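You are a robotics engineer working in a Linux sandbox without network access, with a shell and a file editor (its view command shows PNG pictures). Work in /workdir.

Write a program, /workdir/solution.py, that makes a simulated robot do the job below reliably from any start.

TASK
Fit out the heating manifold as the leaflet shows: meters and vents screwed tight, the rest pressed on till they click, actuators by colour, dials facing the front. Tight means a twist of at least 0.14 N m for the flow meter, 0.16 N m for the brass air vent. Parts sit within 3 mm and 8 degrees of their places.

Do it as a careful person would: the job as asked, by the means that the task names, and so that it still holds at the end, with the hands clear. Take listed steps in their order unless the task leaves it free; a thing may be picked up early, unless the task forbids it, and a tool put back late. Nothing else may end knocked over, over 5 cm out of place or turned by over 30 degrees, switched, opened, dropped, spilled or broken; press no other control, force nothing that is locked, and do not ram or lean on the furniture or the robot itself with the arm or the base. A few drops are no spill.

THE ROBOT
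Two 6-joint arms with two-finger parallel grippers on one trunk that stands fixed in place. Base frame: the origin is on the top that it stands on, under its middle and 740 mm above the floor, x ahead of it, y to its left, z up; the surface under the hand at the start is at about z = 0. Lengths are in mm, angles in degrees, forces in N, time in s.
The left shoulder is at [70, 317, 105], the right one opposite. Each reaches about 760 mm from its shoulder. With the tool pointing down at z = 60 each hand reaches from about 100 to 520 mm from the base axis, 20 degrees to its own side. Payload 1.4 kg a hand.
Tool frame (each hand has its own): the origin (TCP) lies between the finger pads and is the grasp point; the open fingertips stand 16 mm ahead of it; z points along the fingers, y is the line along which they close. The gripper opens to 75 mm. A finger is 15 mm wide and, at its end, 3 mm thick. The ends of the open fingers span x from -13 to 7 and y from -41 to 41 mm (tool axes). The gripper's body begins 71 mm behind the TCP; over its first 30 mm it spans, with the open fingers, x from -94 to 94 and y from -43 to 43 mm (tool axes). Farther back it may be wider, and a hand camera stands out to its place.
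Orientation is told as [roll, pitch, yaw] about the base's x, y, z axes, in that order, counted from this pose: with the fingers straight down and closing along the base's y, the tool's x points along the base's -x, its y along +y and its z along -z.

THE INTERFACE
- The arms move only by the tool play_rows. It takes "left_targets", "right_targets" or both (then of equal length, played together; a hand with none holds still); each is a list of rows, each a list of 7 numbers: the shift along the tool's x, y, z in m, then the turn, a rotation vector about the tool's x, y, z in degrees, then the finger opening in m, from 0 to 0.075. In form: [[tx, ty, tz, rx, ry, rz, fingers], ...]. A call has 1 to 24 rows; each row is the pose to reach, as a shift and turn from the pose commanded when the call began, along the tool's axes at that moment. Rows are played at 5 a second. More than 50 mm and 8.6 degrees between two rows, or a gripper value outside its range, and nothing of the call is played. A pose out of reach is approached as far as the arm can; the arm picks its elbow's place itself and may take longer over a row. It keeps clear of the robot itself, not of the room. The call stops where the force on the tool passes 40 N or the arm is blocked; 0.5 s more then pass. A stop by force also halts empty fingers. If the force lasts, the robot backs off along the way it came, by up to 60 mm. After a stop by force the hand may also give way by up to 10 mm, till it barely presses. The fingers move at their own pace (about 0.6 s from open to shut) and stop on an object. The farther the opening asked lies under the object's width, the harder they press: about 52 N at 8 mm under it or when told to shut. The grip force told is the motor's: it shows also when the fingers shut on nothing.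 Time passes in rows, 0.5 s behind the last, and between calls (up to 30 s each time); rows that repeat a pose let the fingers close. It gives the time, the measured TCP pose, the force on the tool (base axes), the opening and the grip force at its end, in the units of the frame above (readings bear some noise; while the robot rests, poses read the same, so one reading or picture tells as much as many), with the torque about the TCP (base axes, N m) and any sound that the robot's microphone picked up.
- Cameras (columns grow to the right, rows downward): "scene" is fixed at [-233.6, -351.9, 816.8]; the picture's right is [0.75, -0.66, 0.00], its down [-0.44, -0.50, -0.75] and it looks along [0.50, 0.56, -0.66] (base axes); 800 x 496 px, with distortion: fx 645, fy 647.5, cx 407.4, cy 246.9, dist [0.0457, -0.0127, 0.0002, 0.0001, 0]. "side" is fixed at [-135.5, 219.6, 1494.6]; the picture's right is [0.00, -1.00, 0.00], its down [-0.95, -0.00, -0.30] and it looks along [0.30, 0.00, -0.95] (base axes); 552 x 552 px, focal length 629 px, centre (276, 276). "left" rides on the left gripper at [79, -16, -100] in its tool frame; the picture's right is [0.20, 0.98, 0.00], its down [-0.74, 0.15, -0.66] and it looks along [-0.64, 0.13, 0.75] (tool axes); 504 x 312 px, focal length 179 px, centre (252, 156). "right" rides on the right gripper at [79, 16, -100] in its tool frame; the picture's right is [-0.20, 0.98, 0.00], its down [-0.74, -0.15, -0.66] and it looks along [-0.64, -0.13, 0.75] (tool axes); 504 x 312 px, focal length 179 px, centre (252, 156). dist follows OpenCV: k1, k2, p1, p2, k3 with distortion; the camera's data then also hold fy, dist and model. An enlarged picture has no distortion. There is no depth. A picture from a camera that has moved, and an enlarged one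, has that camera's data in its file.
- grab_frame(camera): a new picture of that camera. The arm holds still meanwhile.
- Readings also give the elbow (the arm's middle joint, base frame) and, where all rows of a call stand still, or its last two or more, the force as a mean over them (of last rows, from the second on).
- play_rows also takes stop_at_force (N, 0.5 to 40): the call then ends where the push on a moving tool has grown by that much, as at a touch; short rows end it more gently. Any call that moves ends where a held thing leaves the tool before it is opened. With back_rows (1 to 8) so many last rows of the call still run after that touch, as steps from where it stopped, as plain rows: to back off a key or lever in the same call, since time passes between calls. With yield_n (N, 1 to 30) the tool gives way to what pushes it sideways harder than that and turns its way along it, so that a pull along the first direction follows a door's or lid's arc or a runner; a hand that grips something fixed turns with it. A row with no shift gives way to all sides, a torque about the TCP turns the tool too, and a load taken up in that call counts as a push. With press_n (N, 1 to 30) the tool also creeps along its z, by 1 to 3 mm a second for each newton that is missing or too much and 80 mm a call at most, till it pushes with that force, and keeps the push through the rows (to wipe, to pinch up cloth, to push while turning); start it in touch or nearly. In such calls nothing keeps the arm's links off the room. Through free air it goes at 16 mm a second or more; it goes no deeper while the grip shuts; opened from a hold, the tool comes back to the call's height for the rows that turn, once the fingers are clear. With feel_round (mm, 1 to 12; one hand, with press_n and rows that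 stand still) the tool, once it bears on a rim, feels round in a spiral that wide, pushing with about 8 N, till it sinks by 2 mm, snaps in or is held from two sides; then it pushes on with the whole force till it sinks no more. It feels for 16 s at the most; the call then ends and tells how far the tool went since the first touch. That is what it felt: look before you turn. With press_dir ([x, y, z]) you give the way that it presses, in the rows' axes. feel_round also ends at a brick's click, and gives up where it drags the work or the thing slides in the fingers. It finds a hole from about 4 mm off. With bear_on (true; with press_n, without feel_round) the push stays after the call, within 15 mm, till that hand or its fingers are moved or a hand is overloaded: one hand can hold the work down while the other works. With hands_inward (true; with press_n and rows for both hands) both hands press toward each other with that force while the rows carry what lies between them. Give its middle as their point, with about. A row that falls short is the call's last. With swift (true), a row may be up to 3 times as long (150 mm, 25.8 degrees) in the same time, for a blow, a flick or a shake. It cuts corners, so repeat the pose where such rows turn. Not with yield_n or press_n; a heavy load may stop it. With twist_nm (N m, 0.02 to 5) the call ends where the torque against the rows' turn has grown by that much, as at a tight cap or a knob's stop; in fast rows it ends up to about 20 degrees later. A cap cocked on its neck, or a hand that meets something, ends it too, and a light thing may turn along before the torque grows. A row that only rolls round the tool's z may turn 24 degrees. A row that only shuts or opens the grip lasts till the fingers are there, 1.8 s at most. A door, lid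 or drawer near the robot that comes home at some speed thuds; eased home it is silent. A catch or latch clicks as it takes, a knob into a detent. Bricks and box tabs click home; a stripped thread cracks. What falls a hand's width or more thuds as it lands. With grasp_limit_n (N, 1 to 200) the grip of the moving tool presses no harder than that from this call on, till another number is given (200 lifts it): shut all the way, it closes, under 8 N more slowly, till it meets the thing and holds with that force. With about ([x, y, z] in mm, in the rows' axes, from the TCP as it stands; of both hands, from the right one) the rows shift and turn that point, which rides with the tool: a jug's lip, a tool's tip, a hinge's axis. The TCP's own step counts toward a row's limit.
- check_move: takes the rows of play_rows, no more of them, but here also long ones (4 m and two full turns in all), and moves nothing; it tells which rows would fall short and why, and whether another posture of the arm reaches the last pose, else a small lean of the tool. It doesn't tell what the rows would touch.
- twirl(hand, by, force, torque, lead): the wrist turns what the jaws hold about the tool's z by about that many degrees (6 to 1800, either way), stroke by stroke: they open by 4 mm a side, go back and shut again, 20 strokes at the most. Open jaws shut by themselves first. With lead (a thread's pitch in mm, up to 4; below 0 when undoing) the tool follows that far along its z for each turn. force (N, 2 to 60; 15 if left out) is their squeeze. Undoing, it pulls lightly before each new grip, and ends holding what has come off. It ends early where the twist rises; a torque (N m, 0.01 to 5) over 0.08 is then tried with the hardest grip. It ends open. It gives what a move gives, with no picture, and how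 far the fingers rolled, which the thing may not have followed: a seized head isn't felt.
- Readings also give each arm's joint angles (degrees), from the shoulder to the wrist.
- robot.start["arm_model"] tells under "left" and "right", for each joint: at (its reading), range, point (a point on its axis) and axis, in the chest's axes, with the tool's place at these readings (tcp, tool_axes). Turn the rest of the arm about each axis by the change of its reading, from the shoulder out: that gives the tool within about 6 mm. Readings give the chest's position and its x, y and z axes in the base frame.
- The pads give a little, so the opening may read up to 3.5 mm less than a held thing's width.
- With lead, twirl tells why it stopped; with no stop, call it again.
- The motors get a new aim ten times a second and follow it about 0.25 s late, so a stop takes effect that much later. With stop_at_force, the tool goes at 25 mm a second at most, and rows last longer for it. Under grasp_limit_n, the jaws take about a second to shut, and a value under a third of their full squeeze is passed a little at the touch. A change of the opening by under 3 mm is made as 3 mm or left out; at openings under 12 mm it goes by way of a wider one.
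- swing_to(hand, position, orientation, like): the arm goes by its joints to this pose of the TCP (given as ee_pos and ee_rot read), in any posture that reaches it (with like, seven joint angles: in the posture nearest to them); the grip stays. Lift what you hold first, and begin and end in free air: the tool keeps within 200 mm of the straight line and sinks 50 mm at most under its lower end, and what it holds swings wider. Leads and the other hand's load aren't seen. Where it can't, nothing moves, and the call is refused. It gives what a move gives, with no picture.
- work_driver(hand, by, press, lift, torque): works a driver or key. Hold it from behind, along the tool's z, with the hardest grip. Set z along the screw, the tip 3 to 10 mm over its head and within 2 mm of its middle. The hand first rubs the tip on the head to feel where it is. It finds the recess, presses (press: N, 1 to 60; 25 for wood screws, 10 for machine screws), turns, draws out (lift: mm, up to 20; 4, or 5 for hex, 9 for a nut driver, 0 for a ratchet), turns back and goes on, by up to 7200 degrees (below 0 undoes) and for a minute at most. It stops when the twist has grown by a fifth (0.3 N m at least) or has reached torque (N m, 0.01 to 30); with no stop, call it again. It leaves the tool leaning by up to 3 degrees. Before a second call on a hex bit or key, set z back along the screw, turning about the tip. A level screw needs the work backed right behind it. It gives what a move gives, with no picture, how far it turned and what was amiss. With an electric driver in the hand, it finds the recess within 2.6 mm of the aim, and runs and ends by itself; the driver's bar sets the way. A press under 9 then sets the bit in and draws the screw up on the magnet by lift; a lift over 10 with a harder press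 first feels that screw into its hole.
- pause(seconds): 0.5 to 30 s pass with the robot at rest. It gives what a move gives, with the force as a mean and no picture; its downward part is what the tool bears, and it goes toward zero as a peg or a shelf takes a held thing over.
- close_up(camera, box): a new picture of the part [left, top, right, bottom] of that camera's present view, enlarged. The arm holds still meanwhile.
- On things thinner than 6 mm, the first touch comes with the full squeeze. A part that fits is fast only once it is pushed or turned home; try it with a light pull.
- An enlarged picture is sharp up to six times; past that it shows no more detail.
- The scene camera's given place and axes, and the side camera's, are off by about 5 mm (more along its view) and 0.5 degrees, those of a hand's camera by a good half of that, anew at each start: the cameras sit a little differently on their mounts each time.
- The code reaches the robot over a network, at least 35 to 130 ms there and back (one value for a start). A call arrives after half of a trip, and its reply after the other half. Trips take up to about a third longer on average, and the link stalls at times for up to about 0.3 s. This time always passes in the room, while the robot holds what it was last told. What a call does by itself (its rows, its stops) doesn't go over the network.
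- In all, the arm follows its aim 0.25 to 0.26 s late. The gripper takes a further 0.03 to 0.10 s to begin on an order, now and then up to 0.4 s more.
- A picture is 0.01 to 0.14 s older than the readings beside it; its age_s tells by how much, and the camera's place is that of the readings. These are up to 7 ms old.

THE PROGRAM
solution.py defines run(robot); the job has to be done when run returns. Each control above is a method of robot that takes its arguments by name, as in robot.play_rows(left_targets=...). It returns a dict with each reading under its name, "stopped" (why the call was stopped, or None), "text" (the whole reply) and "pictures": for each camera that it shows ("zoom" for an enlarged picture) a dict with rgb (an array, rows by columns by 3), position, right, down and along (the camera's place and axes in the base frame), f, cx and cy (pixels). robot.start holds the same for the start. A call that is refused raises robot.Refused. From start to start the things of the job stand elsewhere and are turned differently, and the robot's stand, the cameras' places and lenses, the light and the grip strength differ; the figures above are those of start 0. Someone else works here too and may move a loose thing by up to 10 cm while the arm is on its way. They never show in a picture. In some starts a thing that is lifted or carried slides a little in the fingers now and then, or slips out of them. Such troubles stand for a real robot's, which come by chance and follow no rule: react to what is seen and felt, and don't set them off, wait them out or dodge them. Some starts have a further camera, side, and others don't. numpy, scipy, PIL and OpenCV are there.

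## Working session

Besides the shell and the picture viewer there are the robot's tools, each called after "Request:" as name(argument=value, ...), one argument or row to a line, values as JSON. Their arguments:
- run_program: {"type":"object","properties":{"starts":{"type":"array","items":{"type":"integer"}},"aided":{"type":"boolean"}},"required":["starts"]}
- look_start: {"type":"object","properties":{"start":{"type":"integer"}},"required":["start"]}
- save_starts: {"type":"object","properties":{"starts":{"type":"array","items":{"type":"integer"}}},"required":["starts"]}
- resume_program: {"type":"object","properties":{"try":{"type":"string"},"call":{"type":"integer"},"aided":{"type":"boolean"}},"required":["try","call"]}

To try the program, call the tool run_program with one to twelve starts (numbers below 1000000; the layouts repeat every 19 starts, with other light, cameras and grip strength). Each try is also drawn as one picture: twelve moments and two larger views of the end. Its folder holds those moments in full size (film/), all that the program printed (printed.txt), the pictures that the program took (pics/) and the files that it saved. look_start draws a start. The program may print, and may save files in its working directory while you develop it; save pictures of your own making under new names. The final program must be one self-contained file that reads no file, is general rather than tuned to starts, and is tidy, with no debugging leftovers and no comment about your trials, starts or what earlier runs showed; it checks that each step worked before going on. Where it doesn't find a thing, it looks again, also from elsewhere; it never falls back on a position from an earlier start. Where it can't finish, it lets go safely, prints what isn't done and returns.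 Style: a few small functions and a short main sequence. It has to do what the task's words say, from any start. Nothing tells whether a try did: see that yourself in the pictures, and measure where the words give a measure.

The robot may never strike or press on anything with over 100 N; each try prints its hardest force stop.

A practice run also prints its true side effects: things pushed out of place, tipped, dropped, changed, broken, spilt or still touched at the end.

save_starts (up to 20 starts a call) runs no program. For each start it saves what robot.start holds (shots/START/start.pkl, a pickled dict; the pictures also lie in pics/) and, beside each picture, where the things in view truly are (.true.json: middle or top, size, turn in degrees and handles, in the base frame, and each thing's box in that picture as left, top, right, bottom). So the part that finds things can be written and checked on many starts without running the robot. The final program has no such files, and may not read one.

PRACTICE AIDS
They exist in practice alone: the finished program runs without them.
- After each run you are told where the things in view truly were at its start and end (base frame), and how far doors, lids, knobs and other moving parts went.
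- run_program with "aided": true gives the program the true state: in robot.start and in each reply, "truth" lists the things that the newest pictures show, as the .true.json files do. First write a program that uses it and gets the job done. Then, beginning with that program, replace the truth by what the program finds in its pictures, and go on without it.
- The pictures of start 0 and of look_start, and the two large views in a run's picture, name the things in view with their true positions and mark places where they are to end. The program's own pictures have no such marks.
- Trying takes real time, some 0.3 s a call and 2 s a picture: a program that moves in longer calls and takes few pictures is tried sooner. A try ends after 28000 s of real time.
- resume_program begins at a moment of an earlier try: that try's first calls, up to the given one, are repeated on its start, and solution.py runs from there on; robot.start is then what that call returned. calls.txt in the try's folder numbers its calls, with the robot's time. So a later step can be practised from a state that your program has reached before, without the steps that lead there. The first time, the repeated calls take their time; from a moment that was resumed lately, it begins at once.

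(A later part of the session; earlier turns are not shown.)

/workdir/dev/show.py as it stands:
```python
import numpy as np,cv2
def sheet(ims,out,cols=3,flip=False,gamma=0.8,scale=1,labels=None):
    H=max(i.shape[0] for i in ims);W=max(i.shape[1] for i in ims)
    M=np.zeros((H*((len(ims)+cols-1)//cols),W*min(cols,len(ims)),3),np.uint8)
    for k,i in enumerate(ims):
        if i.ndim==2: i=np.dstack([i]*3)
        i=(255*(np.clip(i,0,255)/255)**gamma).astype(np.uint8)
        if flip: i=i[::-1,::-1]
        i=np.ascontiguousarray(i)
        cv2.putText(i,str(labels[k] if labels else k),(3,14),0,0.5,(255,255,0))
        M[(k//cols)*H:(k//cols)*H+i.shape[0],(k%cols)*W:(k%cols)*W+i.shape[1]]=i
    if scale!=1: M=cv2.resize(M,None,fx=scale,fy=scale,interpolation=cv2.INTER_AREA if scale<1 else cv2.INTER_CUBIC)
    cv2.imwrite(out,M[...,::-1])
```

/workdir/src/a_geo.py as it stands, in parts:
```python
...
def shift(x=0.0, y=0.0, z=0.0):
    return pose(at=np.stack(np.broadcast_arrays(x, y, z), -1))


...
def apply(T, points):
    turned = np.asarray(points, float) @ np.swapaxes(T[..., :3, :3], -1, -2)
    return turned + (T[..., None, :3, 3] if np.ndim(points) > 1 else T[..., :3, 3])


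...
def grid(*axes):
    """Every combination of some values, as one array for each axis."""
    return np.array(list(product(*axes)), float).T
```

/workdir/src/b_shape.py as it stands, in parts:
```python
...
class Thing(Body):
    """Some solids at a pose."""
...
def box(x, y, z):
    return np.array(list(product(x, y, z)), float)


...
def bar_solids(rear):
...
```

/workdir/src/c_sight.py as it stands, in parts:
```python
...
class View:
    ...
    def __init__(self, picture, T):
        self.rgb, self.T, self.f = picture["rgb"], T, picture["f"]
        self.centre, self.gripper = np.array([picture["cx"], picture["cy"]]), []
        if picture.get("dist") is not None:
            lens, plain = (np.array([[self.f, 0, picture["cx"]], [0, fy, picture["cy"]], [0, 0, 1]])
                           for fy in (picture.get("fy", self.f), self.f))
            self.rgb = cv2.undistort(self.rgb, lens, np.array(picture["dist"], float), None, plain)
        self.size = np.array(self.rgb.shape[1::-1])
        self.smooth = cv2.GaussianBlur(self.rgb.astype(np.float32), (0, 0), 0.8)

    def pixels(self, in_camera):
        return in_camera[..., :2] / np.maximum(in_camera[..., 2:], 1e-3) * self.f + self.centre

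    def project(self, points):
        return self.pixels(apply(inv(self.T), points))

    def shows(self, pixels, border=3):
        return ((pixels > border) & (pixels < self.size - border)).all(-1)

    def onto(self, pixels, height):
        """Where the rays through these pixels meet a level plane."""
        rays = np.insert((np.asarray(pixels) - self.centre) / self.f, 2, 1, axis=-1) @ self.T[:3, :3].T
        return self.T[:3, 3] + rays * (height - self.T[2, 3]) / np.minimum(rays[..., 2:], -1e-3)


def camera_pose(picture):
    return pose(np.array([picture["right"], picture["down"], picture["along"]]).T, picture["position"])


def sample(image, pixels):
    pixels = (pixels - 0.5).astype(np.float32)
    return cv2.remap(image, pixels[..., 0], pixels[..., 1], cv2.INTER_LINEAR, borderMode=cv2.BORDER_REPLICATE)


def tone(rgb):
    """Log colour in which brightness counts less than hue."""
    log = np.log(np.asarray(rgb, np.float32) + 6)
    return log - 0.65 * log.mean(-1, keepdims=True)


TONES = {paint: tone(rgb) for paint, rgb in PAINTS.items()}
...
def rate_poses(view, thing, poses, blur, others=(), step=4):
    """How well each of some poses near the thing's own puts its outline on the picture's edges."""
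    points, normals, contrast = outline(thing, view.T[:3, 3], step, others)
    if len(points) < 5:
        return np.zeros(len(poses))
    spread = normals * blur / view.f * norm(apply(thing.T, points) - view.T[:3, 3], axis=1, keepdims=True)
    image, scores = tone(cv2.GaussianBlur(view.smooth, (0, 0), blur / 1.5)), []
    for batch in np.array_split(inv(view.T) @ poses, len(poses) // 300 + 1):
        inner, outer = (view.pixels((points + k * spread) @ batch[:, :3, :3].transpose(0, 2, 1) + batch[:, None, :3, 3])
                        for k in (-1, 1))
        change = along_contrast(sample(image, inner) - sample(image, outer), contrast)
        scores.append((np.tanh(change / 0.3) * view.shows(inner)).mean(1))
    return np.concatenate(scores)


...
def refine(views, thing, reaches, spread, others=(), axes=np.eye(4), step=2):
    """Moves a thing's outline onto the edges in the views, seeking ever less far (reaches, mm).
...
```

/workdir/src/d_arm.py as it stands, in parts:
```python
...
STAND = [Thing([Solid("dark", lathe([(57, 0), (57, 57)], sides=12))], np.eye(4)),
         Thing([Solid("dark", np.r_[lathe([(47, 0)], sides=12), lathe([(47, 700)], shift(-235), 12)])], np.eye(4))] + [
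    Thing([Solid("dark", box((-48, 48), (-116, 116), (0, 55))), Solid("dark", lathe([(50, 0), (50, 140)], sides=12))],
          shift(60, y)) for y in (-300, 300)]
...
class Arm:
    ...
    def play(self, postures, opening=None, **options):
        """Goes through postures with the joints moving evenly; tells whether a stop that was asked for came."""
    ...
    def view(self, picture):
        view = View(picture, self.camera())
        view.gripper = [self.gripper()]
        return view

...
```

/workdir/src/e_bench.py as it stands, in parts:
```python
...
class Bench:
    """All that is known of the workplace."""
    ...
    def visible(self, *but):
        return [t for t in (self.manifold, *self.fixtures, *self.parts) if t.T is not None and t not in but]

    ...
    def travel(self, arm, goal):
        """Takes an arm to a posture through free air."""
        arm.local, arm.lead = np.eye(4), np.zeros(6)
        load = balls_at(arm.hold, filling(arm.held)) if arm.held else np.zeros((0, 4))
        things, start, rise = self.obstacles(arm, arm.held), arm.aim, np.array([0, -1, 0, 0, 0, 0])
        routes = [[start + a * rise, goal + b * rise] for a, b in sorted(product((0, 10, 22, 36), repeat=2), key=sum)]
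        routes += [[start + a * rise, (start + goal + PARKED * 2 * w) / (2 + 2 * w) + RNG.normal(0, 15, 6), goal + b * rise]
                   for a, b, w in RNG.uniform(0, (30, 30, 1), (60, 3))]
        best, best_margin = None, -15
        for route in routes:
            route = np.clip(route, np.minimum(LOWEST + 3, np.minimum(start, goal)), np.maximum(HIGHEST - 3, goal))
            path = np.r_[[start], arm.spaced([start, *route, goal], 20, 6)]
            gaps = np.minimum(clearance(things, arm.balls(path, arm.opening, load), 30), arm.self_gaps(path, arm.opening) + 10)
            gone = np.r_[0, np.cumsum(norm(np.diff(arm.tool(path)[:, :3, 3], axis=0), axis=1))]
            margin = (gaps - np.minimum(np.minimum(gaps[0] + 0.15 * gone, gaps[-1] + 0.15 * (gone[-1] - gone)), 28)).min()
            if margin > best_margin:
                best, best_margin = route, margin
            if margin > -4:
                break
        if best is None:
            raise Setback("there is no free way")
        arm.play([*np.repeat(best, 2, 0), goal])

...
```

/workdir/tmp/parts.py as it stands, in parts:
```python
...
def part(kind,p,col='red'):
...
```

Request:
run_program(
  starts=[0,9,5],
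  aided=true,
)

```text
start 0: the program ran to its end; ended at 190 s after 85 calls; force stops 0; side effects: none; picture: runs/033_start0/film.png
truly, at the start (base frame, mm): flow meter middle [274.0, -5.0, 53.0], turned -79.0 degrees; flow meter middle [287.0, -70.0, 53.0], turned -79.0 degrees; flow meter middle [299.0, -134.0, 53.0], turned -79.0 degrees; flow meter middle [336.0, 7.0, 53.0], turned -79.0 degrees; red locking collar middle [272.0, 581.0, 11.0], turned 39.0 degrees; red locking collar middle [69.0, 483.0, 11.0], turned -146.0 degrees; red locking collar middle [278.0, 741.0, 11.0], turned 90.0 degrees; red locking collar middle [521.0, 413.0, 11.0], turned 2.0 degrees; brass air vent middle [349.0, -57.0, 52.0], turned -79.0 degrees; brass air vent middle [362.0, -122.0, 52.0], turned -79.0 degrees; green actuator middle [354.0, 503.0, 26.0], turned -101.0 degrees; yellow actuator middle [382.0, 718.0, 21.0], turned 117.0 degrees; purple actuator middle [436.0, 539.0, 26.0], turned -75.0 degrees; orange actuator middle [365.0, 592.0, 26.0], turned -108.0 degrees; red valve handle middle [143.0, 505.0, 9.0], turned -176.0 degrees; blue valve handle middle [621.0, 540.0, 9.0], turned 140.0 degrees
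truly, at the end (base frame, mm): flow meter middle [274.0, -5.0, 53.0], turned -79.0 degrees; flow meter middle [287.0, -70.0, 53.0], turned -79.0 degrees; flow meter middle [299.0, -134.0, 53.0], turned -79.0 degrees; flow meter middle [336.0, 7.0, 53.0], turned -79.0 degrees; red locking collar middle [272.0, 581.0, 11.0], turned 39.0 degrees; red locking collar middle [69.0, 483.0, 11.0], turned -146.0 degrees; red locking collar middle [278.0, 741.0, 11.0], turned 90.0 degrees; red locking collar middle [521.0, 413.0, 11.0], turned 2.0 degrees; brass air vent middle [349.0, -57.0, 52.0], turned -79.0 degrees; brass air vent middle [362.0, -122.0, 52.0], turned -79.0 degrees; green actuator middle [354.0, 503.0, 26.0], turned -101.0 degrees; yellow actuator middle [382.0, 718.0, 21.0], turned 117.0 degrees; purple actuator middle [436.0, 539.0, 26.0], turned -75.0 degrees; orange actuator middle [365.0, 592.0, 26.0], turned -108.0 degrees; red valve handle middle [143.0, 505.0, 9.0], turned -176.0 degrees; blue valve handle middle [621.0, 540.0, 9.0], turned 140.0 degrees
manifold 0.64 0.88 [281.9 246.5]
  sight 0.95 [  6.5  -5.9 -15.2  -4.9   2.3   1.8]
  fit [0.]
  sight 0.92 [-10.3 -12.2 -17.1   2.2   1.1   0.5]
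  fit [0.1 0.2]
  sight 0.92 [-10.2   5.4   2.5   0.4  -0.3  -0.6]
  fit [0.1 0.2 0.1]
  sight 0.88 [-2.  -5.1 -3.  -1.   0.2 -0.3]
  fit [0.1 0.2 0.2 0.2]
  sight 0.87 [-1.  -1.  -0.2 -0.  -0.  -0. ]
  fit [0.1 0.2 0.2 0.1 0.1]
  sight 0.87 [ 0.4  2.5 -0.4  0.3  0.1 -0.4]
  fit [0.1 0.2 0.2 0.3 0.1 0.3]
  sight 0.96 [-2.7  1.7 -0.4 -0.1  0.3 -0.3]
  fit [0.3 0.3 0.3 0.5 0.1 0.3 0.4]
  sight 0.91 [-0.9 -0.5 -1.7 -0.1  0.2 -0.3]
  fit [0.4 0.3 0.3 0.6 0.1 0.3 0.2 0.3]
  sight 0.91 [ 1.5 -1.5 -0.4 -0.3 -0.1  0.1]
  fit [0.4 0.3 0.3 0.5 0.2 0.3 0.2 0.3 0.2]
  sight 0.94 [ 3.  -0.3 -1.4  0.1 -0.6  0.1]
  fit [0.4 0.3 0.4 0.6 0.2 0.3 0.3 0.3 0.2 0.4]
  sight 0.87 [ -0.8 -10.8   7.3  -1.    1.7  -2.7]
  fit [0.]
  sight 0.86 [-5.2  3.1 -0.3  0.2  0.9 -0.7]
  fit [0.1 0. ]
  sight 0.89 [-3.7 -0.4 -1.7  0.4 -0.2  0. ]
  fit [0.1 0.1 0.1]
  sight 0.79 [11.7 11.9 -0.3  0.8 -0.4 -1.4]
  fit [0.4 0.2 0.3 0.4]
  sight 0.92 [ 1.1  7.5  1.4  1.7  0.7 -0. ]
  fit [0.4 0.3 0.3 0.5 0.3]
  sight 0.86 [-2.5 -0.4  1.5  0.2  0.1  0.3]
  fit [0.5 0.3 0.2 0.5 0.3 0.4]
  sight 0.91 [ 3.5  0.2  1.4  0.1 -0.2 -0.5]
  fit [0.6 0.3 0.2 0.5 0.3 0.4 0.2]
  sight 0.89 [ 1.7  0.5  2.9 -0.   0.1 -0. ]
  fit [0.6 0.4 0.2 0.5 0.3 0.4 0.3 0.5]
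  sight 0.89 [-0.5  0.6 -4.5  0.1  0.3 -0.2]
  fit [0.7 0.3 0.3 0.5 0.4 0.3 0.4 0.6 0.5]
  sight 0.79 [ 4.3 -3.7 -7.1 -0.5 -0.5 -1.8]
  fit [0.7 0.3 0.3 0.7 0.5 0.4 0.4 0.7 0.6 0.3]



 [True, True] cpu 11 t 189.8 34 16
[-23.6  11.9   1.4   0.3  -0.6   0.   -1.    0.1   0.5  -5.2  -1.9   1.1  -4.    0.3  -0.3  -0.1  -0.1   0. ]
[-3.1  8.4  1.  -0.5 -0.6  0.   0.5  0.1  0.1 -1.   0.7 -2.  -1.2  1.1 -3.8 -0.1 -0.   0. ]

start 9: the program ran to its end; ended at 190 s after 86 calls; force stops 0; side effects: none; picture: runs/033_start9/film.png
truly, at the start (base frame, mm): flow meter middle [256.0, -467.0, 53.0], turned -89.0 degrees; flow meter middle [257.0, -533.0, 53.0], turned -89.0 degrees; flow meter middle [258.0, -599.0, 53.0], turned -89.0 degrees; flow meter middle [320.0, -466.0, 53.0], turned -89.0 degrees; red locking collar middle [575.0, 149.0, 11.0], turned -100.0 degrees; red locking collar middle [98.0, -151.0, 11.0], turned -160.0 degrees; red locking collar middle [159.0, -154.0, 11.0], turned -27.0 degrees; red locking collar middle [94.0, 38.0, 11.0], turned -70.0 degrees; brass air vent middle [321.0, -532.0, 52.0], turned -89.0 degrees; brass air vent middle [322.0, -598.0, 52.0], turned -89.0 degrees; green actuator middle [299.0, 12.0, 21.0], turned -58.0 degrees; yellow actuator middle [375.0, 172.0, 21.0], turned 10.0 degrees; purple actuator middle [463.0, 62.0, 26.0], turned -95.0 degrees; orange actuator middle [437.0, -10.0, 26.0], turned -57.0 degrees; red valve handle middle [232.0, 226.0, 9.0], turned 9.0 degrees; blue valve handle middle [517.0, -13.0, 9.0], turned 90.0 degrees
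truly, at the end (base frame, mm): flow meter middle [256.0, -467.0, 53.0], turned -89.0 degrees; flow meter middle [257.0, -533.0, 53.0], turned -89.0 degrees; flow meter middle [258.0, -599.0, 53.0], turned -89.0 degrees; flow meter middle [320.0, -466.0, 53.0], turned -89.0 degrees; red locking collar middle [575.0, 149.0, 11.0], turned -100.0 degrees; red locking collar middle [98.0, -151.0, 11.0], turned -160.0 degrees; red locking collar middle [159.0, -154.0, 11.0], turned -27.0 degrees; red locking collar middle [94.0, 38.0, 11.0], turned -70.0 degrees; brass air vent middle [321.0, -532.0, 52.0], turned -89.0 degrees; brass air vent middle [322.0, -598.0, 52.0], turned -89.0 degrees; green actuator middle [299.0, 12.0, 21.0], turned -58.0 degrees; yellow actuator middle [375.0, 172.0, 21.0], turned 10.0 degrees; purple actuator middle [463.0, 62.0, 26.0], turned -95.0 degrees; orange actuator middle [437.0, -10.0, 26.0], turned -57.0 degrees; red valve handle middle [232.0, 226.0, 9.0], turned 9.0 degrees; blue valve handle middle [517.0, -13.0, 9.0], turned 90.0 degrees
manifold 0.73 0.97 [ 280.7 -265. ]
  sight 0.92 [  2.3 -15.6   1.3  -2.3   0.9   2.7]
  fit [0.]
  sight 0.92 [-1.6  4.9  7.3 -0.7 -0.3 -0.2]
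  fit [0.1 0.1]
  sight 0.91 [-6.4  4.6  4.9  1.3  1.3 -1. ]
  fit [0.1 0.1 0.1]
  sight 0.87 [-2.3 -4.  -4.1 -0.4  0.1  0.7]
  fit [0.2 0.1 0.2 0.1]
  sight 0.91 [ 1.9  4.3 -0.7  0.8 -0.3 -1. ]
  fit [0.5 0.1 0.3 0.2 0.4]
  sight 0.9 [ 0.3  0.9  1.6  0.7  0.1 -0.4]
  fit [0.7 0.2 0.2 0.3 0.3 0.4]
  sight 0.94 [ 0.1 -2.7 -1.9 -0.4  0.3 -0.1]
  fit [0.7 0.4 0.2 0.3 0.2 0.5 0.3]
  sight 0.83 [ 0.6 -2.9  2.5  0.3 -0.6 -0.6]
  fit [0.7 0.3 0.2 0.3 0.3 0.6 0.3 0.5]
  sight 0.9 [ 3.6  2.   2.2  0.6 -0.1 -0.8]
  fit [0.7 0.5 0.2 0.3 0.3 0.7 0.2 0.6 0.4]
  sight 0.9 [-0.3  1.5  2.6  0.2  0.3  0. ]
  fit [0.6 0.4 0.2 0.3 0.3 0.8 0.3 0.6 0.3 0.3]
  sight 0.86 [  1.7  -6.5 -13.   -6.2  -2.5  -0.9]
  fit [0.]
  sight 0.87 [19.2  8.8 16.1 -1.5 -1.3 -0.5]
  fit [0.1 0.1]
  sight 0.91 [-1.2  0.4  4.4  0.7 -0.6 -0.5]
  fit [0.1 0.1 0.1]
  sight 0.89 [ 6.2 -3.9  0.6 -0.4 -0.4 -0.1]
  fit [0.2 0.1 0.2 0.3]
  sight 0.83 [-4.4 -3.9 -2.6  0.1  0.2  0.2]
  fit [0.3 0.2 0.2 0.5 0.3]
  sight 0.95 [-0.6  5.4 -1.1  1.2 -0.3 -0.8]
  fit [0.6 0.3 0.4 0.5 0.2 0.4]
  sight 0.88 [-4.3 -1.5  7.4 -2.4 -1.7  0.6]
  fit [0.5 0.3 1.5 0.6 0.7 0.8 1.8]
  sight 0.91 [11.5 -0.9  4.5  1.5 -0.5  0.1]
  fit [0.6 0.3 0.7 0.3 0.4 1.3 3.  0.5]
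  sight 0.85 [ 1.4 -0.3  5.1  0.4 -1.   0.2]
  fit [0.7 0.3 0.6 0.3 0.3 1.2 3.2 0.4 0.6]
  sight 0.97 [ 0.3  2.1  0.4  0.8 -0.1  0. ]
  fit [0.9 0.3 0.6 0.4 0.4 1.  3.3 0.4 0.6 0.5]



 [True, True] cpu 10 t 190.2 34 16
[-0.3 -1.6 -6.3 -0.1 -2.2  0.  -0.1  1.4 -0.   0.8  0.7 -0.1 -0.9  4.8  0.9 -0.1  0.   0.1]
[-23.    0.7  -5.6   0.2  -0.7   0.    0.8   0.1  -0.9  -4.    1.6  -0.1   1.3  -0.    2.2  -0.4  -0.1  -0.2]

start 5: the program ran to its end; ended at 207 s after 89 calls; force stops 0; side effects: none; picture: runs/033_start5/film.png
truly, at the start (base frame, mm): flow meter middle [254.0, -88.0, 53.0], turned -65.0 degrees; flow meter middle [282.0, -147.0, 53.0], turned -65.0 degrees; flow meter middle [310.0, -207.0, 53.0], turned -65.0 degrees; flow meter middle [312.0, -60.0, 53.0], turned -65.0 degrees; red locking collar middle [436.0, 484.0, 11.0], turned 159.0 degrees; red locking collar middle [219.0, 259.0, 11.0], turned 87.0 degrees; red locking collar middle [148.0, 467.0, 11.0], turned -108.0 degrees; red locking collar middle [476.0, 690.0, 11.0], turned 46.0 degrees; brass air vent middle [340.0, -120.0, 52.0], turned -65.0 degrees; brass air vent middle [368.0, -180.0, 52.0], turned -65.0 degrees; green actuator middle [328.0, 525.0, 26.0], turned -60.0 degrees; yellow actuator middle [291.0, 643.0, 26.0], turned -83.0 degrees; purple actuator middle [592.0, 446.0, 21.0], turned 61.0 degrees; orange actuator middle [378.0, 642.0, 26.0], turned -97.0 degrees; red valve handle middle [132.0, 641.0, 9.0], turned -160.0 degrees; blue valve handle middle [497.0, 552.0, 9.0], turned 116.0 degrees
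truly, at the end (base frame, mm): flow meter middle [254.0, -88.0, 53.0], turned -65.0 degrees; flow meter middle [282.0, -147.0, 53.0], turned -65.0 degrees; flow meter middle [310.0, -207.0, 53.0], turned -65.0 degrees; flow meter middle [312.0, -60.0, 53.0], turned -65.0 degrees; red locking collar middle [436.0, 484.0, 11.0], turned 159.0 degrees; red locking collar middle [219.0, 259.0, 11.0], turned 87.0 degrees; red locking collar middle [148.0, 467.0, 11.0], turned -108.0 degrees; red locking collar middle [476.0, 690.0, 11.0], turned 46.0 degrees; brass air vent middle [340.0, -120.0, 52.0], turned -65.0 degrees; brass air vent middle [368.0, -180.0, 52.0], turned -65.0 degrees; green actuator middle [328.0, 525.0, 26.0], turned -60.0 degrees; yellow actuator middle [291.0, 643.0, 26.0], turned -83.0 degrees; purple actuator middle [592.0, 446.0, 21.0], turned 61.0 degrees; orange actuator middle [378.0, 642.0, 26.0], turned -97.0 degrees; red valve handle middle [132.0, 641.0, 9.0], turned -160.0 degrees; blue valve handle middle [497.0, 552.0, 9.0], turned 116.0 degrees
manifold 0.19 0.34 [278.4 234.8]
  sight 0.91 [-4.8 -4.1 -2.1  1.2 -2.5 -0. ]
  fit [0.]
  sight 0.92 [ 4.4  1.1  8.9 -2.  -0.8  1.8]
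  fit [0. 0.]
  sight 0.93 [-7.4  3.2  1.5 -0.3  0.7  0.1]
  fit [0.1 0.1 0.1]
  sight 0.92 [-0.8  0.4  0.2  0.1  0.1  0.1]
  fit [0.1 0.1 0.1 0.1]
  sight 0.98 [-1.3  1.5 -0.2  0.2 -0.3 -0.4]
  fit [0.1 0.2 0.3 0.2 0.2]
  sight 0.95 [-0.9  0.1  1.6  0.2 -0.2 -0.1]
  fit [0.1 0.2 0.4 0.2 0.2 0.2]
  sight 0.86 [-0.6 -0.3 -1.5 -0.1  0.2 -0.1]
  fit [0.1 0.2 0.4 0.2 0.2 0.2 0.2]
  sight 0.92 [-1.1  0.3  1.  -0.1  0.6  0.1]
  fit [0.2 0.2 0.4 0.3 0.2 0.3 0.2 0.4]
  sight 0.95 [ 0.3 -2.8 -0.9 -0.3  0.1 -0.4]
  fit [0.2 0.2 0.4 0.3 0.2 0.3 0.2 0.4 0.3]
  sight 0.93 [-1.7 -1.3 -1.6 -0.4  0.2  0.1]
  fit [0.1 0.2 0.4 0.3 0.2 0.4 0.2 0.4 0.3 0.2]
  sight 0.91 [-8.8 -1.9 -5.5  1.2 -4.1  0.3]
  fit [0.]
  sight 0.86 [ -5.5  -7.6 -10.2   0.5  -0.2   0.2]
  fit [0.1 0.1]
  sight 0.91 [-1.6  0.2 -1.7  0.9 -0.2  0.1]
  fit [0.4 0.2 0.5]
  sight 0.9 [-0.9  6.2  0.1  0.5  0.2  0.3]
  fit [0.4 0.2 0.6 0.1]
  sight 0.88 [ 1.8  4.4 -2.5  0.1  0.  -0.1]
  fit [0.5 0.3 0.6 0.2 0.3]
  sight 0.88 [  0.8  -3.9 -13.4  -0.6  -0.2   0.1]
  fit [0.5 0.4 0.6 0.1 0.3 0.3]
  sight 0.89 [-0.8  1.3 -0.7  0.4  0.3 -0. ]
  fit [0.6 0.4 0.5 0.2 0.2 0.3 0.2]
  sight 0.8 [ 1.9  0.9 -5.8 -0.1 -0.  -0.9]
  fit [0.7 0.4 0.5 0.2 0.3 0.3 0.2 0.3]
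  sight 0.89 [ 0.6 -1.7 -0.3 -0.4 -0.2 -0.2]
  fit [0.7 0.3 0.5 0.2 0.3 0.3 0.2 0.3 0.2]
  sight 0.87 [-3.6  3.3  2.8  0.6  0.   0.6]
  fit [0.7 0.3 0.4 0.2 0.3 0.3 0.2 0.3 0.2 0.3]



 [True, True] cpu 11 t 207.1 34 16
[ 7.7 -2.1 -6.  -0.  -1.4 -0.   0.   0.4  0.9  2.2  0.1 -2.6 -3.1  2.6 -1.7 -0.2 -0.   0.1]
[12.  -6.2 -2.  -0.3 -1.1  0.   0.4  0.8  0.1  3.6  0.7  1.1 -2.8 -1.3 -4.8  0.2  0.2  0.4]
```

```bash
cd /workdir && cat > dev/sv.py <<'E'
import sys,pickle,glob,json,time
sys.path[:0]=['/workdir/src','/workdir/dev']
from e_bench import *
from show import sheet
np.set_printoptions(precision=1,suppress=True,linewidth=200)
def load(s):
    f=sorted(glob.glob(f'/workdir/runs/*_start{s}/survey.pkl'))[-1];d=pickle.load(open(f,'rb'))
    for v in d['views']+d['ov']: v.smooth=cv2.GaussianBlur(v.rgb.astype(np.float32),(0,0),0.8)
    return d
E
python - <<'E'
import sys;sys.path.insert(0,'dev')
from sv import *
a=load(9);b=load(5)
sheet([v.rgb for v in a['views'][20:34:2]+a['views'][12:14]+b['views'][20:34:3]+b['views'][2:3]],'tmp/a.png',3,True,1)
E
```

```text
(no output)
```

View /workdir/tmp/a.png

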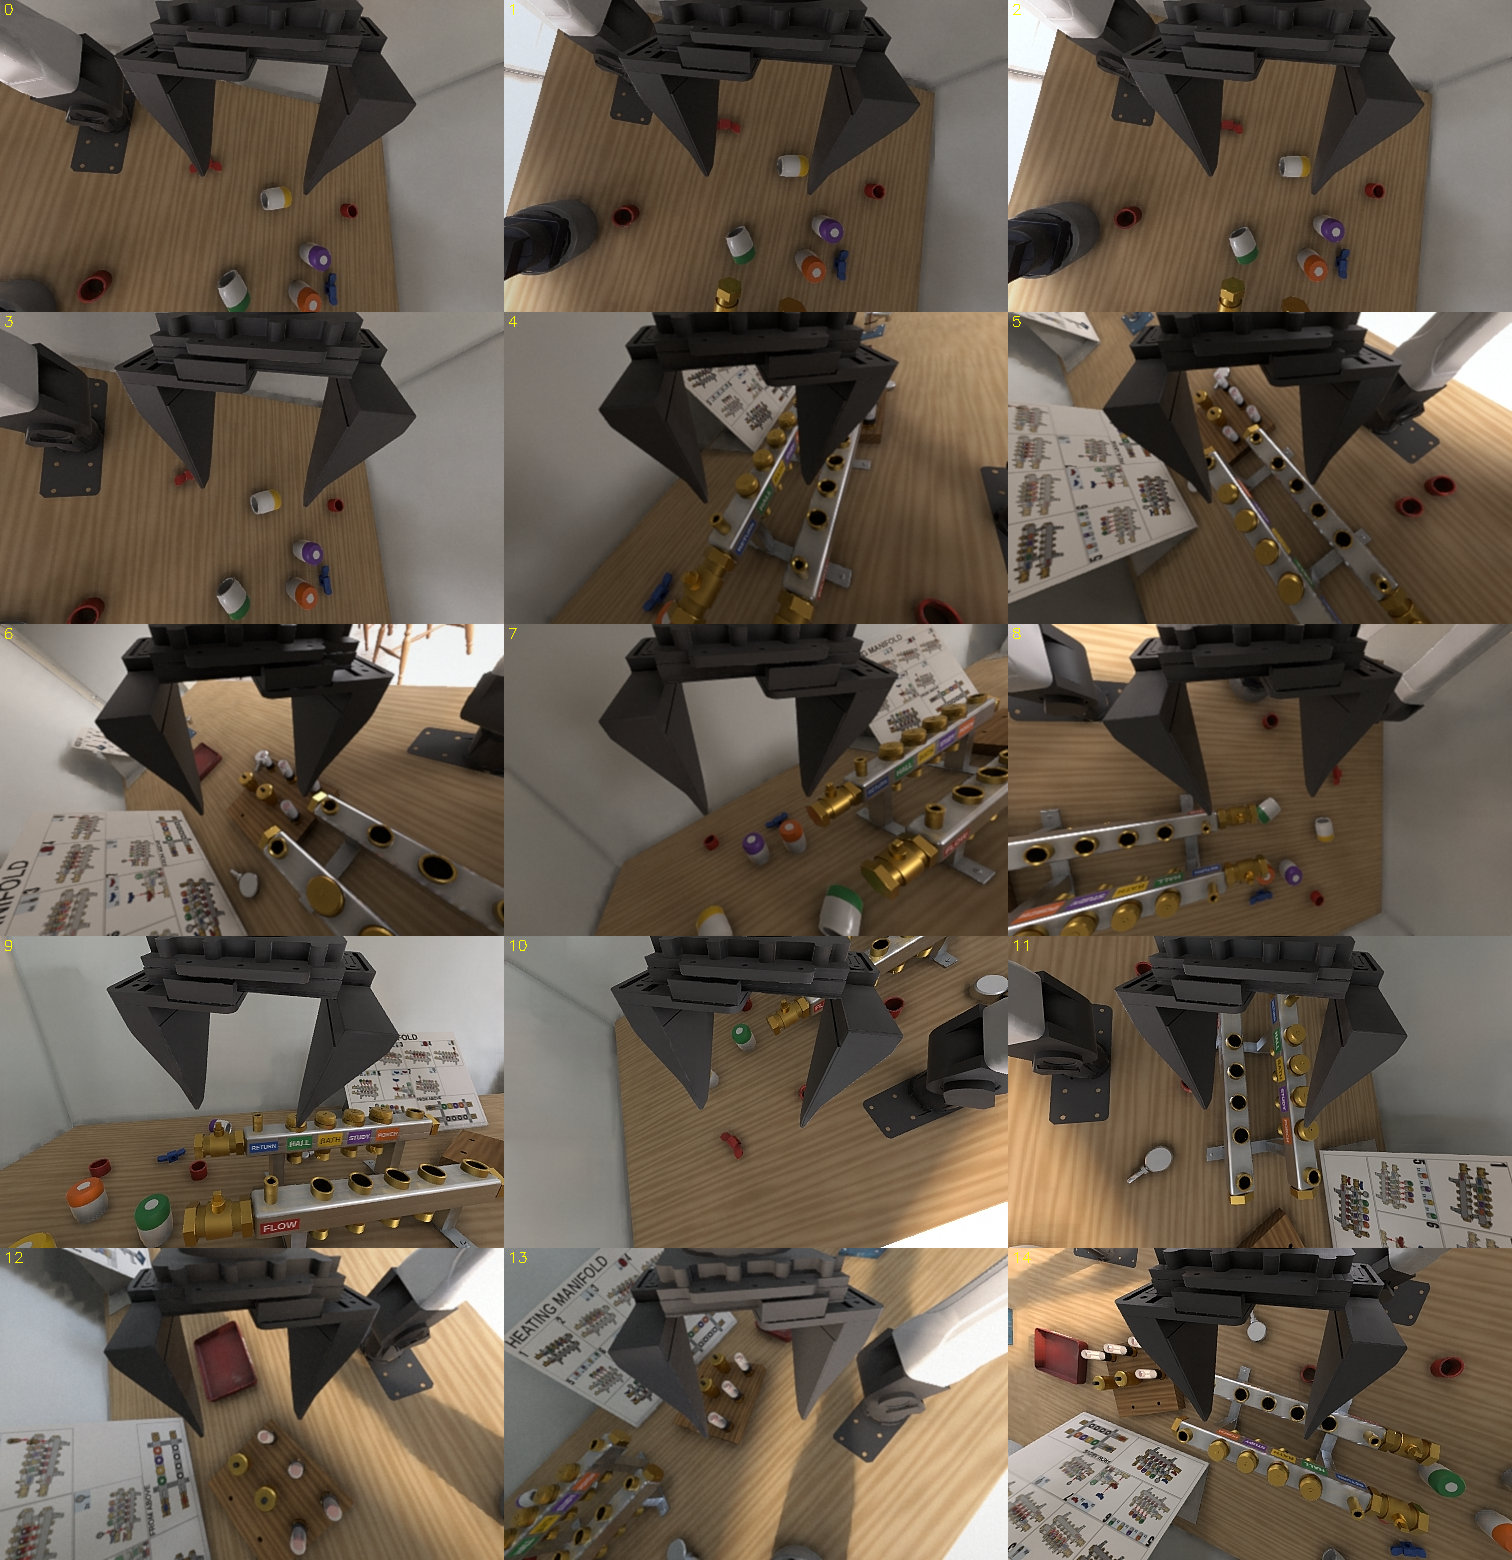

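```bash
cd /workdir && cat > tmp/o1.py <<'E'
import sys;sys.path.insert(0,'dev')
from sv import *
def hidden(view,things):
    mask=np.zeros(view.rgb.shape[:2],np.uint8)
    for t in things:
        for s in t.solids:
            p=apply(inv(view.T)@t.T,s.points)
            p[:,2]=np.maximum(p[:,2],5)
            cv2.fillConvexPoly(mask,cv2.convexHull(np.clip(view.pixels(p),-3e4,3e4).astype(np.int32)),1)
    return cv2.dilate(mask,np.ones((5,5)))
ims=[]
for s in (9,5):
    d=load(s);M=d['M'];man=Thing(bar_solids(0)+bar_solids(1),M)
    X,Y=np.meshgrid(np.arange(440,-300,-2.5),np.arange(680,-700,-2.5),indexing='ij')
    t0=time.time()
    masks=[1-hidden(v,[man,*v.gripper]).astype(np.float32) for v in d['views']];print(time.time()-t0)
    for h in (12,45):
        P=apply(M,np.c_[X.ravel(),Y.ravel(),0*X.ravel()+h]).astype(np.float32);tot=0;W=1e-6
        for v,m in zip(d['views'],masks):
            c=apply(inv(v.T),P).reshape(*X.shape,3);px=v.pixels(c);r=norm(c,axis=-1)
            w=sample(m,px)*v.shows(px)*(c[...,2]>20)*(250/r)**2*((v.T[2,3]-h)/r)**4
            tot=tot+w[...,None]*np.log(sample(v.smooth,px)+6);W=W+w
        ims.append(np.exp(tot/W[...,None])*1.3)
    print(time.time()-t0)
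sheet(ims,'tmp/a.png',2,scale=1.5)
E
python tmp/o1.py
```

```text
0.043227434158325195
0.9375815391540527
0.03891921043395996
0.9244790077209473
```

View /workdir/tmp/a.png

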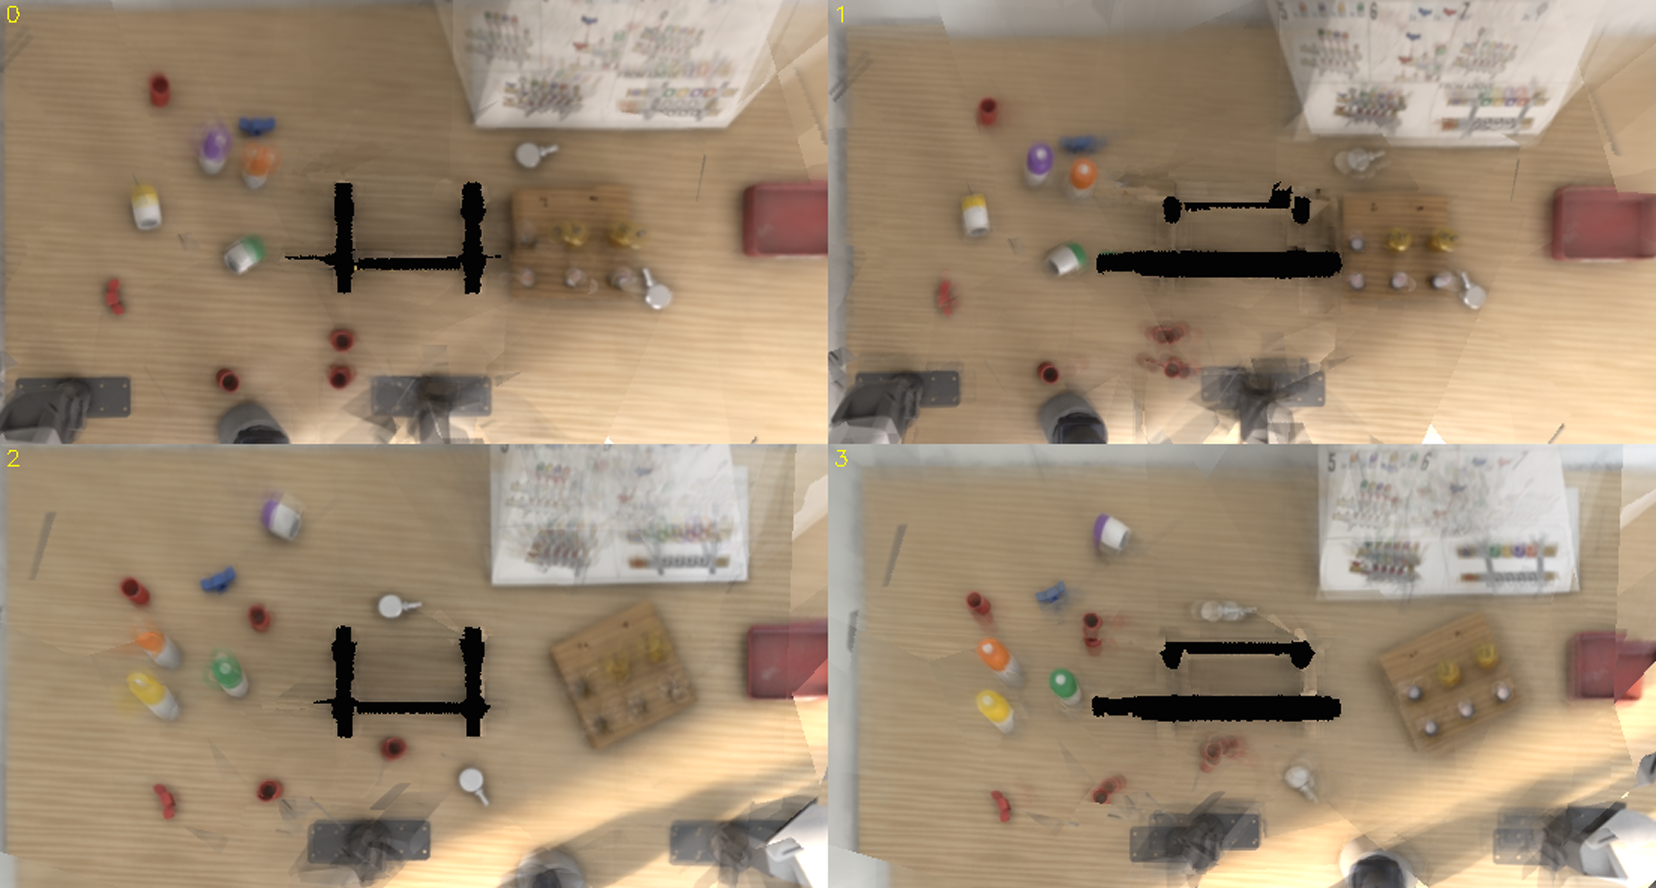

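```bash
cd /workdir && python - <<'E'
p='src/c_sight.py';s=open(p).read()
s=s.replace('''        self.smooth = cv2.GaussianBlur(self.rgb.astype(np.float32), (0, 0), 0.8)
''','''        self.smooth, self.toned = cv2.GaussianBlur(self.rgb.astype(np.float32), (0, 0), 0.8), {}

    def tones(self, blur):
        if blur not in self.toned:
            self.toned[blur] = tone(cv2.GaussianBlur(self.smooth, (0, 0), blur / 1.5))
        return self.toned[blur]
''')
a=s.index('    def onto(');b=s.index('def camera_pose')
s=s[:a]+'''    def unhidden(self, things):
        """A picture that is 1 but for 0 where the things or the gripper are."""
        mask = np.ones(self.rgb.shape[:2], np.float32)
        for thing in (*things, *self.gripper):
            for points in (apply(inv(self.T) @ thing.T, solid.points) for solid in thing.solids):
                points[:, 2] = np.maximum(points[:, 2], 5)
                cv2.fillConvexPoly(mask, cv2.convexHull(self.pixels(points).astype(np.int32)), 0)
        return cv2.erode(mask, np.ones((5, 5)))

    def worth(self, points, things):
        """How well a sheet of points is seen: 1 from straight above at 250 mm."""
        in_camera = apply(inv(self.T), points)
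        pixels, distance = self.pixels(in_camera), norm(in_camera, axis=-1)
        seen = sample(self.unhidden(things), pixels) * self.shows(pixels) * (in_camera[..., 2] > 20)
        return seen * steepness(self.T[2, 3] - points[..., 2], distance)


def steepness(height, distance):
    return np.minimum(250 / distance, 1.2) ** 2 * (np.maximum(height, 0) / distance) ** 3


'''+s[b:]
s=s.replace("image, scores = tone(cv2.GaussianBlur(view.smooth, (0, 0), blur / 1.5)), []","image, scores = view.tones(blur), []")
open(p,'w').write(s)
p='src/e_bench.py';s=open(p).read()
s=s.replace("arm.play([*np.repeat(best, 2, 0), goal])","arm.play([*np.repeat(best, 2, 0), goal, goal, goal])")
open(p,'w').write(s)
E
cat > src/f_find.py <<'E'
from e_bench import *
# ---------------------------------------------------------------- finding the parts

CELL = 3
RESTS = dict(meter=[(np.eye(4), 18), (ry(92), 0)], vent=[(np.eye(4), 19), (ry(87), 0)],
             collar=[(np.eye(4), 0), (ry(90), 0)], actuator=[(np.eye(4), 0), (ry(90), 0), (ry(180), 0)],
             handle=[(rx(90), 0), (np.eye(4), 0), (rx(180), 0)], dial=[(ry(-90), 0), (ry(90), 0)])
MARKS = dict(meter=("white", 52), vent=("brass", 40), collar=("red", 11), actuator=(None, 44), handle=(None, 12),
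             dial=("white", 51))


def rests(part):
    """The poses in which a part can stand or lie (meters and vents stand in the rack), its middle over the origin."""
    return [shift(*-apply(turn, part.middle)[:2], floor - apply(turn, part.points)[:, 2].min()) @ turn
            for turn, floor in RESTS[part.kind]]


def all_round(part, T):
    """Whether a part looks the same however it is turned about the vertical."""
    return part.kind not in ("handle", "dial") and abs(T[2, 2]) > 0.9


def cells(bench, height, every=1):
    """A level sheet of points over the bench."""
    x, y = np.mgrid[-280:425:CELL * every, -640:660:CELL * every]
    return apply(bench.manifold.T, np.dstack([x, y, np.full(x.shape, height)]))


def top_view(bench, views, height):
    """How the tone of each cell differs from that of its surroundings, merged from the views."""
    points, total, weight = cells(bench, height), 0, 0
    for view in views:
        worth = view.worth(points, [bench.manifold, *bench.fixtures[:1], *STAND])
        total, weight = total + worth[..., None] * np.log(sample(view.smooth, view.project(points)) + 6), weight + worth
    seen = weight > 0.003
    merged = np.exp(total / np.maximum(weight, 1e-9)[..., None]) - 6
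    merged[~seen] = np.median(merged[seen], axis=0)
    return (tone(merged) - tone(cv2.medianBlur(merged.clip(0, 255).astype(np.uint8), 41))) * seen[..., None]


def likely_places(bench, change, paint, height):
    """The places where a top view shows a patch of this paint, the clearest first."""
    expected = TONES[paint] - TONES["table"]
    match = (norm(change, axis=-1) - norm(change - expected, axis=-1)) / norm(expected)
    match = cv2.GaussianBlur(np.maximum(match, -0.3).astype(np.float32), (0, 0), 5 / CELL)
    peaks = (match == cv2.dilate(match, np.ones((13, 13)))) & (match > 0.05)
    return cells(bench, height)[peaks][np.argsort(-match[peaks])]


def best_views(views, point, things, count):
    around = point + box((-15, 15), (-15, 15), (5,))[None]
    worth = np.array([view.worth(around, things).mean() for view in views])
    return [views[k] for k in np.argsort(-worth)[:count] if worth[k] > 0.15 * worth.max()]


def fit_at(views, part, rest, place, others):
    """The best pose of a part that rests with its mark near a place, and how well the views bear it out."""
    trial, best = Thing(part.solids), (-np.inf, None)
    x, y = grid(*[range(-12, 13, 3)] * 2)
    for yaw in [0] if all_round(part, rest) else range(0, 360, 20):
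        turned = rz(yaw) @ rest
        trial.T = shift(*(place - apply(turned, (0, 0, MARKS[part.kind][1])))[:2]) @ turned
        poses = shift(x, y) @ trial.T
        scores = sum(rate_poses(view, trial, poses, 2) for view in views[:3])
        best = max(best, (scores.max(), poses[scores.argmax()]), key=lambda b: b[0])
    trial.T = best[1]
    trial.T, _ = refine(views, trial, [5, 4, 3], [6, 6, 1, 0.2, 0.2, 12], others, step=3)
    x, y = grid(*[(-4, -2, 0, 2, 4)] * 2)
    return trial.T, np.mean([rate_poses(view, trial, shift(x, y) @ trial.T, 1.5, [*others, *view.gripper], 3).max()
                             for view in views])


def sightings(bench, views, tops, part, count):
    """Poses that a part may have, each with its score."""
    found, others = [], bench.visible(part)
    paint, mark = MARKS[part.kind]
    for rest in rests(part):
        height = min(tops, key=lambda h: abs(h - apply(rest, (0, 0, mark))[2]))
        for place in likely_places(bench, tops[height], paint or part.colour, height)[:count]:
            near = best_views(views, place, [bench.manifold], 4)
            if near:
                found.append(fit_at(near, part, rest, place, others))
    return found
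E
cat > tmp/f1.py <<'E'
import sys;sys.path.insert(0,'dev')
from sv import *
from f_find import *
def offline(s):
    class R: start=pickle.load(open(f'/workdir/shots/{s%19}/start.pkl','rb'))
    d=load(s);b=Bench(R);b.manifold.T=d['M'];b.views=d['views']
    for v in b.views: v.toned={}
    for a,e in zip(b.arms,d['err']): a.error=e
    return b,d
if __name__=='__main__':
  for s in map(int,sys.argv[1:]):
    b,d=offline(s);t0=time.time()
    tops={h:top_view(b,b.views,h) for h in (14,45,68)};print(time.time()-t0)
    for name in dict.fromkeys(p.name for p in b.parts):
        p=next(p for p in b.parts if p.name==name);n=sum(q.name==name for q in b.parts);t0=time.time()
        f=sorted(sightings(b,b.views,tops,p,n+3),key=lambda f:-f[1])
        print(name,round(time.time()-t0,1),' '.join(f"[{sc:.2f} {apply(T,p.middle).round()} {np.argmax([T[2,:3]@r[2,:3] for r in rests(p)])}]" for T,sc in f[:n+3]))
E
python tmp/f1.py 0 9 5
```

```text
1.3191471099853516
meter 1.7 [0.50 [285. -59.  53.] 0] [0.36 [334.  18.  53.] 0] [0.34 [ 300. -125.   53.] 0] [0.32 [368. 733.  12.] 1] [0.27 [502.   9.  12.] 1] [0.25 [ 417. -216.   12.] 1] [0.24 [ 524. -296.   12.] 1]
collar 1.4 [0.89 [269. 754.  11.] 0] [0.89 [269. 754.  11.] 0] [0.89 [264. 591.  10.] 0] [0.83 [517. 427.  11.] 0] [0.79 [267. 746.  16.] 1] [0.70 [268. 750.  16.] 1] [0.70 [ 61. 493.  11.] 0]
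vent 0.6 [0.47 [263. 735.  16.] 1] [0.43 [266. 747.  16.] 1] [0.39 [ 74. 473.  16.] 1] [0.38 [ 74. 474.  16.] 1]
green actuator 0.3 [0.72 [348. 515.  26.] 0] [0.19 [620. 561.  21.] 1] [0.16 [619. 564.  26.] 2]
yellow actuator 0.0 
purple actuator 0.6 [0.70 [432. 552.  26.] 0] [0.30 [443. 551.  21.] 1] [0.23 [618. 560.  21.] 1] [0.20 [620. 564.  26.] 2]
orange actuator 0.8 [0.26 [ 86. 496.  21.] 1] [0.23 [ 86. 491.  21.] 1] [0.22 [258. 759.  21.] 1] [0.14 [267. 759.  26.] 2]
red handle 1.4 [0.77 [269. 754.   9.] 0] [0.76 [267. 752.   9.] 0] [0.68 [268. 747.  11.] 2] [0.68 [268. 747.  11.] 2]
blue handle 0.4 [0.83 [616. 555.   9.] 0] [0.78 [612. 554.  11.] 1] [0.69 [613. 553.  11.] 2]
dial 1.6 [0.63 [373. 747.   7.] 0] [0.62 [375. 762.   7.] 1] [0.50 [ 48. 484.   8.] 1] [0.48 [ 543. -275.    7.] 1] [0.47 [531.  15.   7.] 1]
1.2036700248718262
meter 1.8 [0.49 [ 316. -466.   53.] 0] [0.35 [376. 169.  12.] 1] [0.31 [296.  -9.  12.] 1] [0.31 [ 253. -532.   53.] 0] [0.30 [ 252. -465.   53.] 0] [0.28 [ 238. -662.   12.] 1] [0.26 [ 476. -477.   12.] 1]
collar 1.0 [0.96 [568. 150.  11.] 0] [0.94 [  95. -152.   11.] 0] [0.83 [87. 35. 11.] 0] [0.81 [ 154. -154.   10.] 0] [0.74 [561. 151.  16.] 1] [0.68 [89. 38. 17.] 1] [0.67 [  97. -155.   16.] 1]
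vent 0.6 [0.64 [ 317. -601.   52.] 0] [0.59 [418.  -2.  51.] 0] [0.51 [547. 150.  16.] 1] [0.33 [455.  -6.  16.] 1] [0.30 [ 334. -618.   16.] 1]
green actuator 0.1 [0.37 [294.  11.  26.] 0]
yellow actuator 0.0 
purple actuator 0.7 [0.82 [458.  62.  27.] 0] [0.35 [468.  56.  21.] 1] [0.30 [515. -12.  21.] 1] [0.25 [484.  57.  26.] 2]
orange actuator 0.1 [0.74 [433.  -8.  27.] 0]
red handle 1.5 [0.68 [565. 151.   9.] 0] [0.65 [563. 149.  11.] 2] [0.64 [572. 153.  12.] 1] [0.44 [  93. -151.   12.] 1]
blue handle 0.4 [0.96 [512. -13.   9.] 0] [0.95 [510. -12.  11.] 1] [0.79 [510. -13.  11.] 2]
dial 1.8 [0.61 [ 470. -479.    8.] 1] [0.60 [ 469. -478.    7.] 0] [0.59 [386. 165.   7.] 1] [0.54 [385. 178.   7.] 0] [0.54 [293.  -3.   7.] 0]
1.2149226665496826
meter 1.7 [0.48 [306. -61.  53.] 0] [0.38 [248. -89.  53.] 0] [0.31 [429. 264.  12.] 1] [0.31 [142. 131.  12.] 1] [0.31 [601. 465.  12.] 1] [0.27 [486.  65.  12.] 1] [0.26 [490.  -9.  12.] 1]
collar 1.1 [0.93 [213. 259.  10.] 0] [0.82 [471. 692.  11.] 0] [0.82 [471. 692.  11.] 0] [0.80 [140. 466.  10.] 0] [0.74 [143. 465.  16.] 1] [0.68 [214. 262.  15.] 1] [0.64 [429. 484.  11.] 0]
vent 0.5 [0.44 [455. 680.  16.] 1] [0.42 [306. 659.  16.] 1] [0.26 [385. 667.  16.] 1] [0.10 [340. 617.  52.] 0] [0.08 [254. 613.  52.] 0]
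green actuator 0.6 [0.79 [320. 525.  27.] 0] [0.34 [344. 545.  21.] 1] [0.20 [338. 538.  26.] 2] [0.17 [484. 551.  21.] 1]
yellow actuator 0.0 
purple actuator 0.7 [0.65 [586. 448.  22.] 1] [0.30 [492. 556.  21.] 1] [0.25 [597. 449.  26.] 0] [0.22 [585. 453.  26.] 2]
orange actuator 0.4 [0.48 [283. 644.  27.] 0] [0.42 [371. 644.  26.] 0] [0.28 [466. 702.  21.] 1] [0.14 [472. 698.  26.] 2]
red handle 1.5 [0.67 [469. 691.   9.] 0] [0.66 [469. 691.   9.] 0] [0.55 [465. 684.  11.] 2] [0.55 [465. 684.  11.] 2]
blue handle 0.4 [0.88 [489. 553.  11.] 1] [0.88 [492. 553.   9.] 0] [0.59 [489. 553.  12.] 2]
dial 1.9 [0.79 [147. 122.   7.] 0] [0.76 [147. 122.   7.] 1] [0.75 [450. 251.   8.] 0] [0.75 [450. 250.   7.] 1] [0.62 [610. 455.   8.] 1]
```

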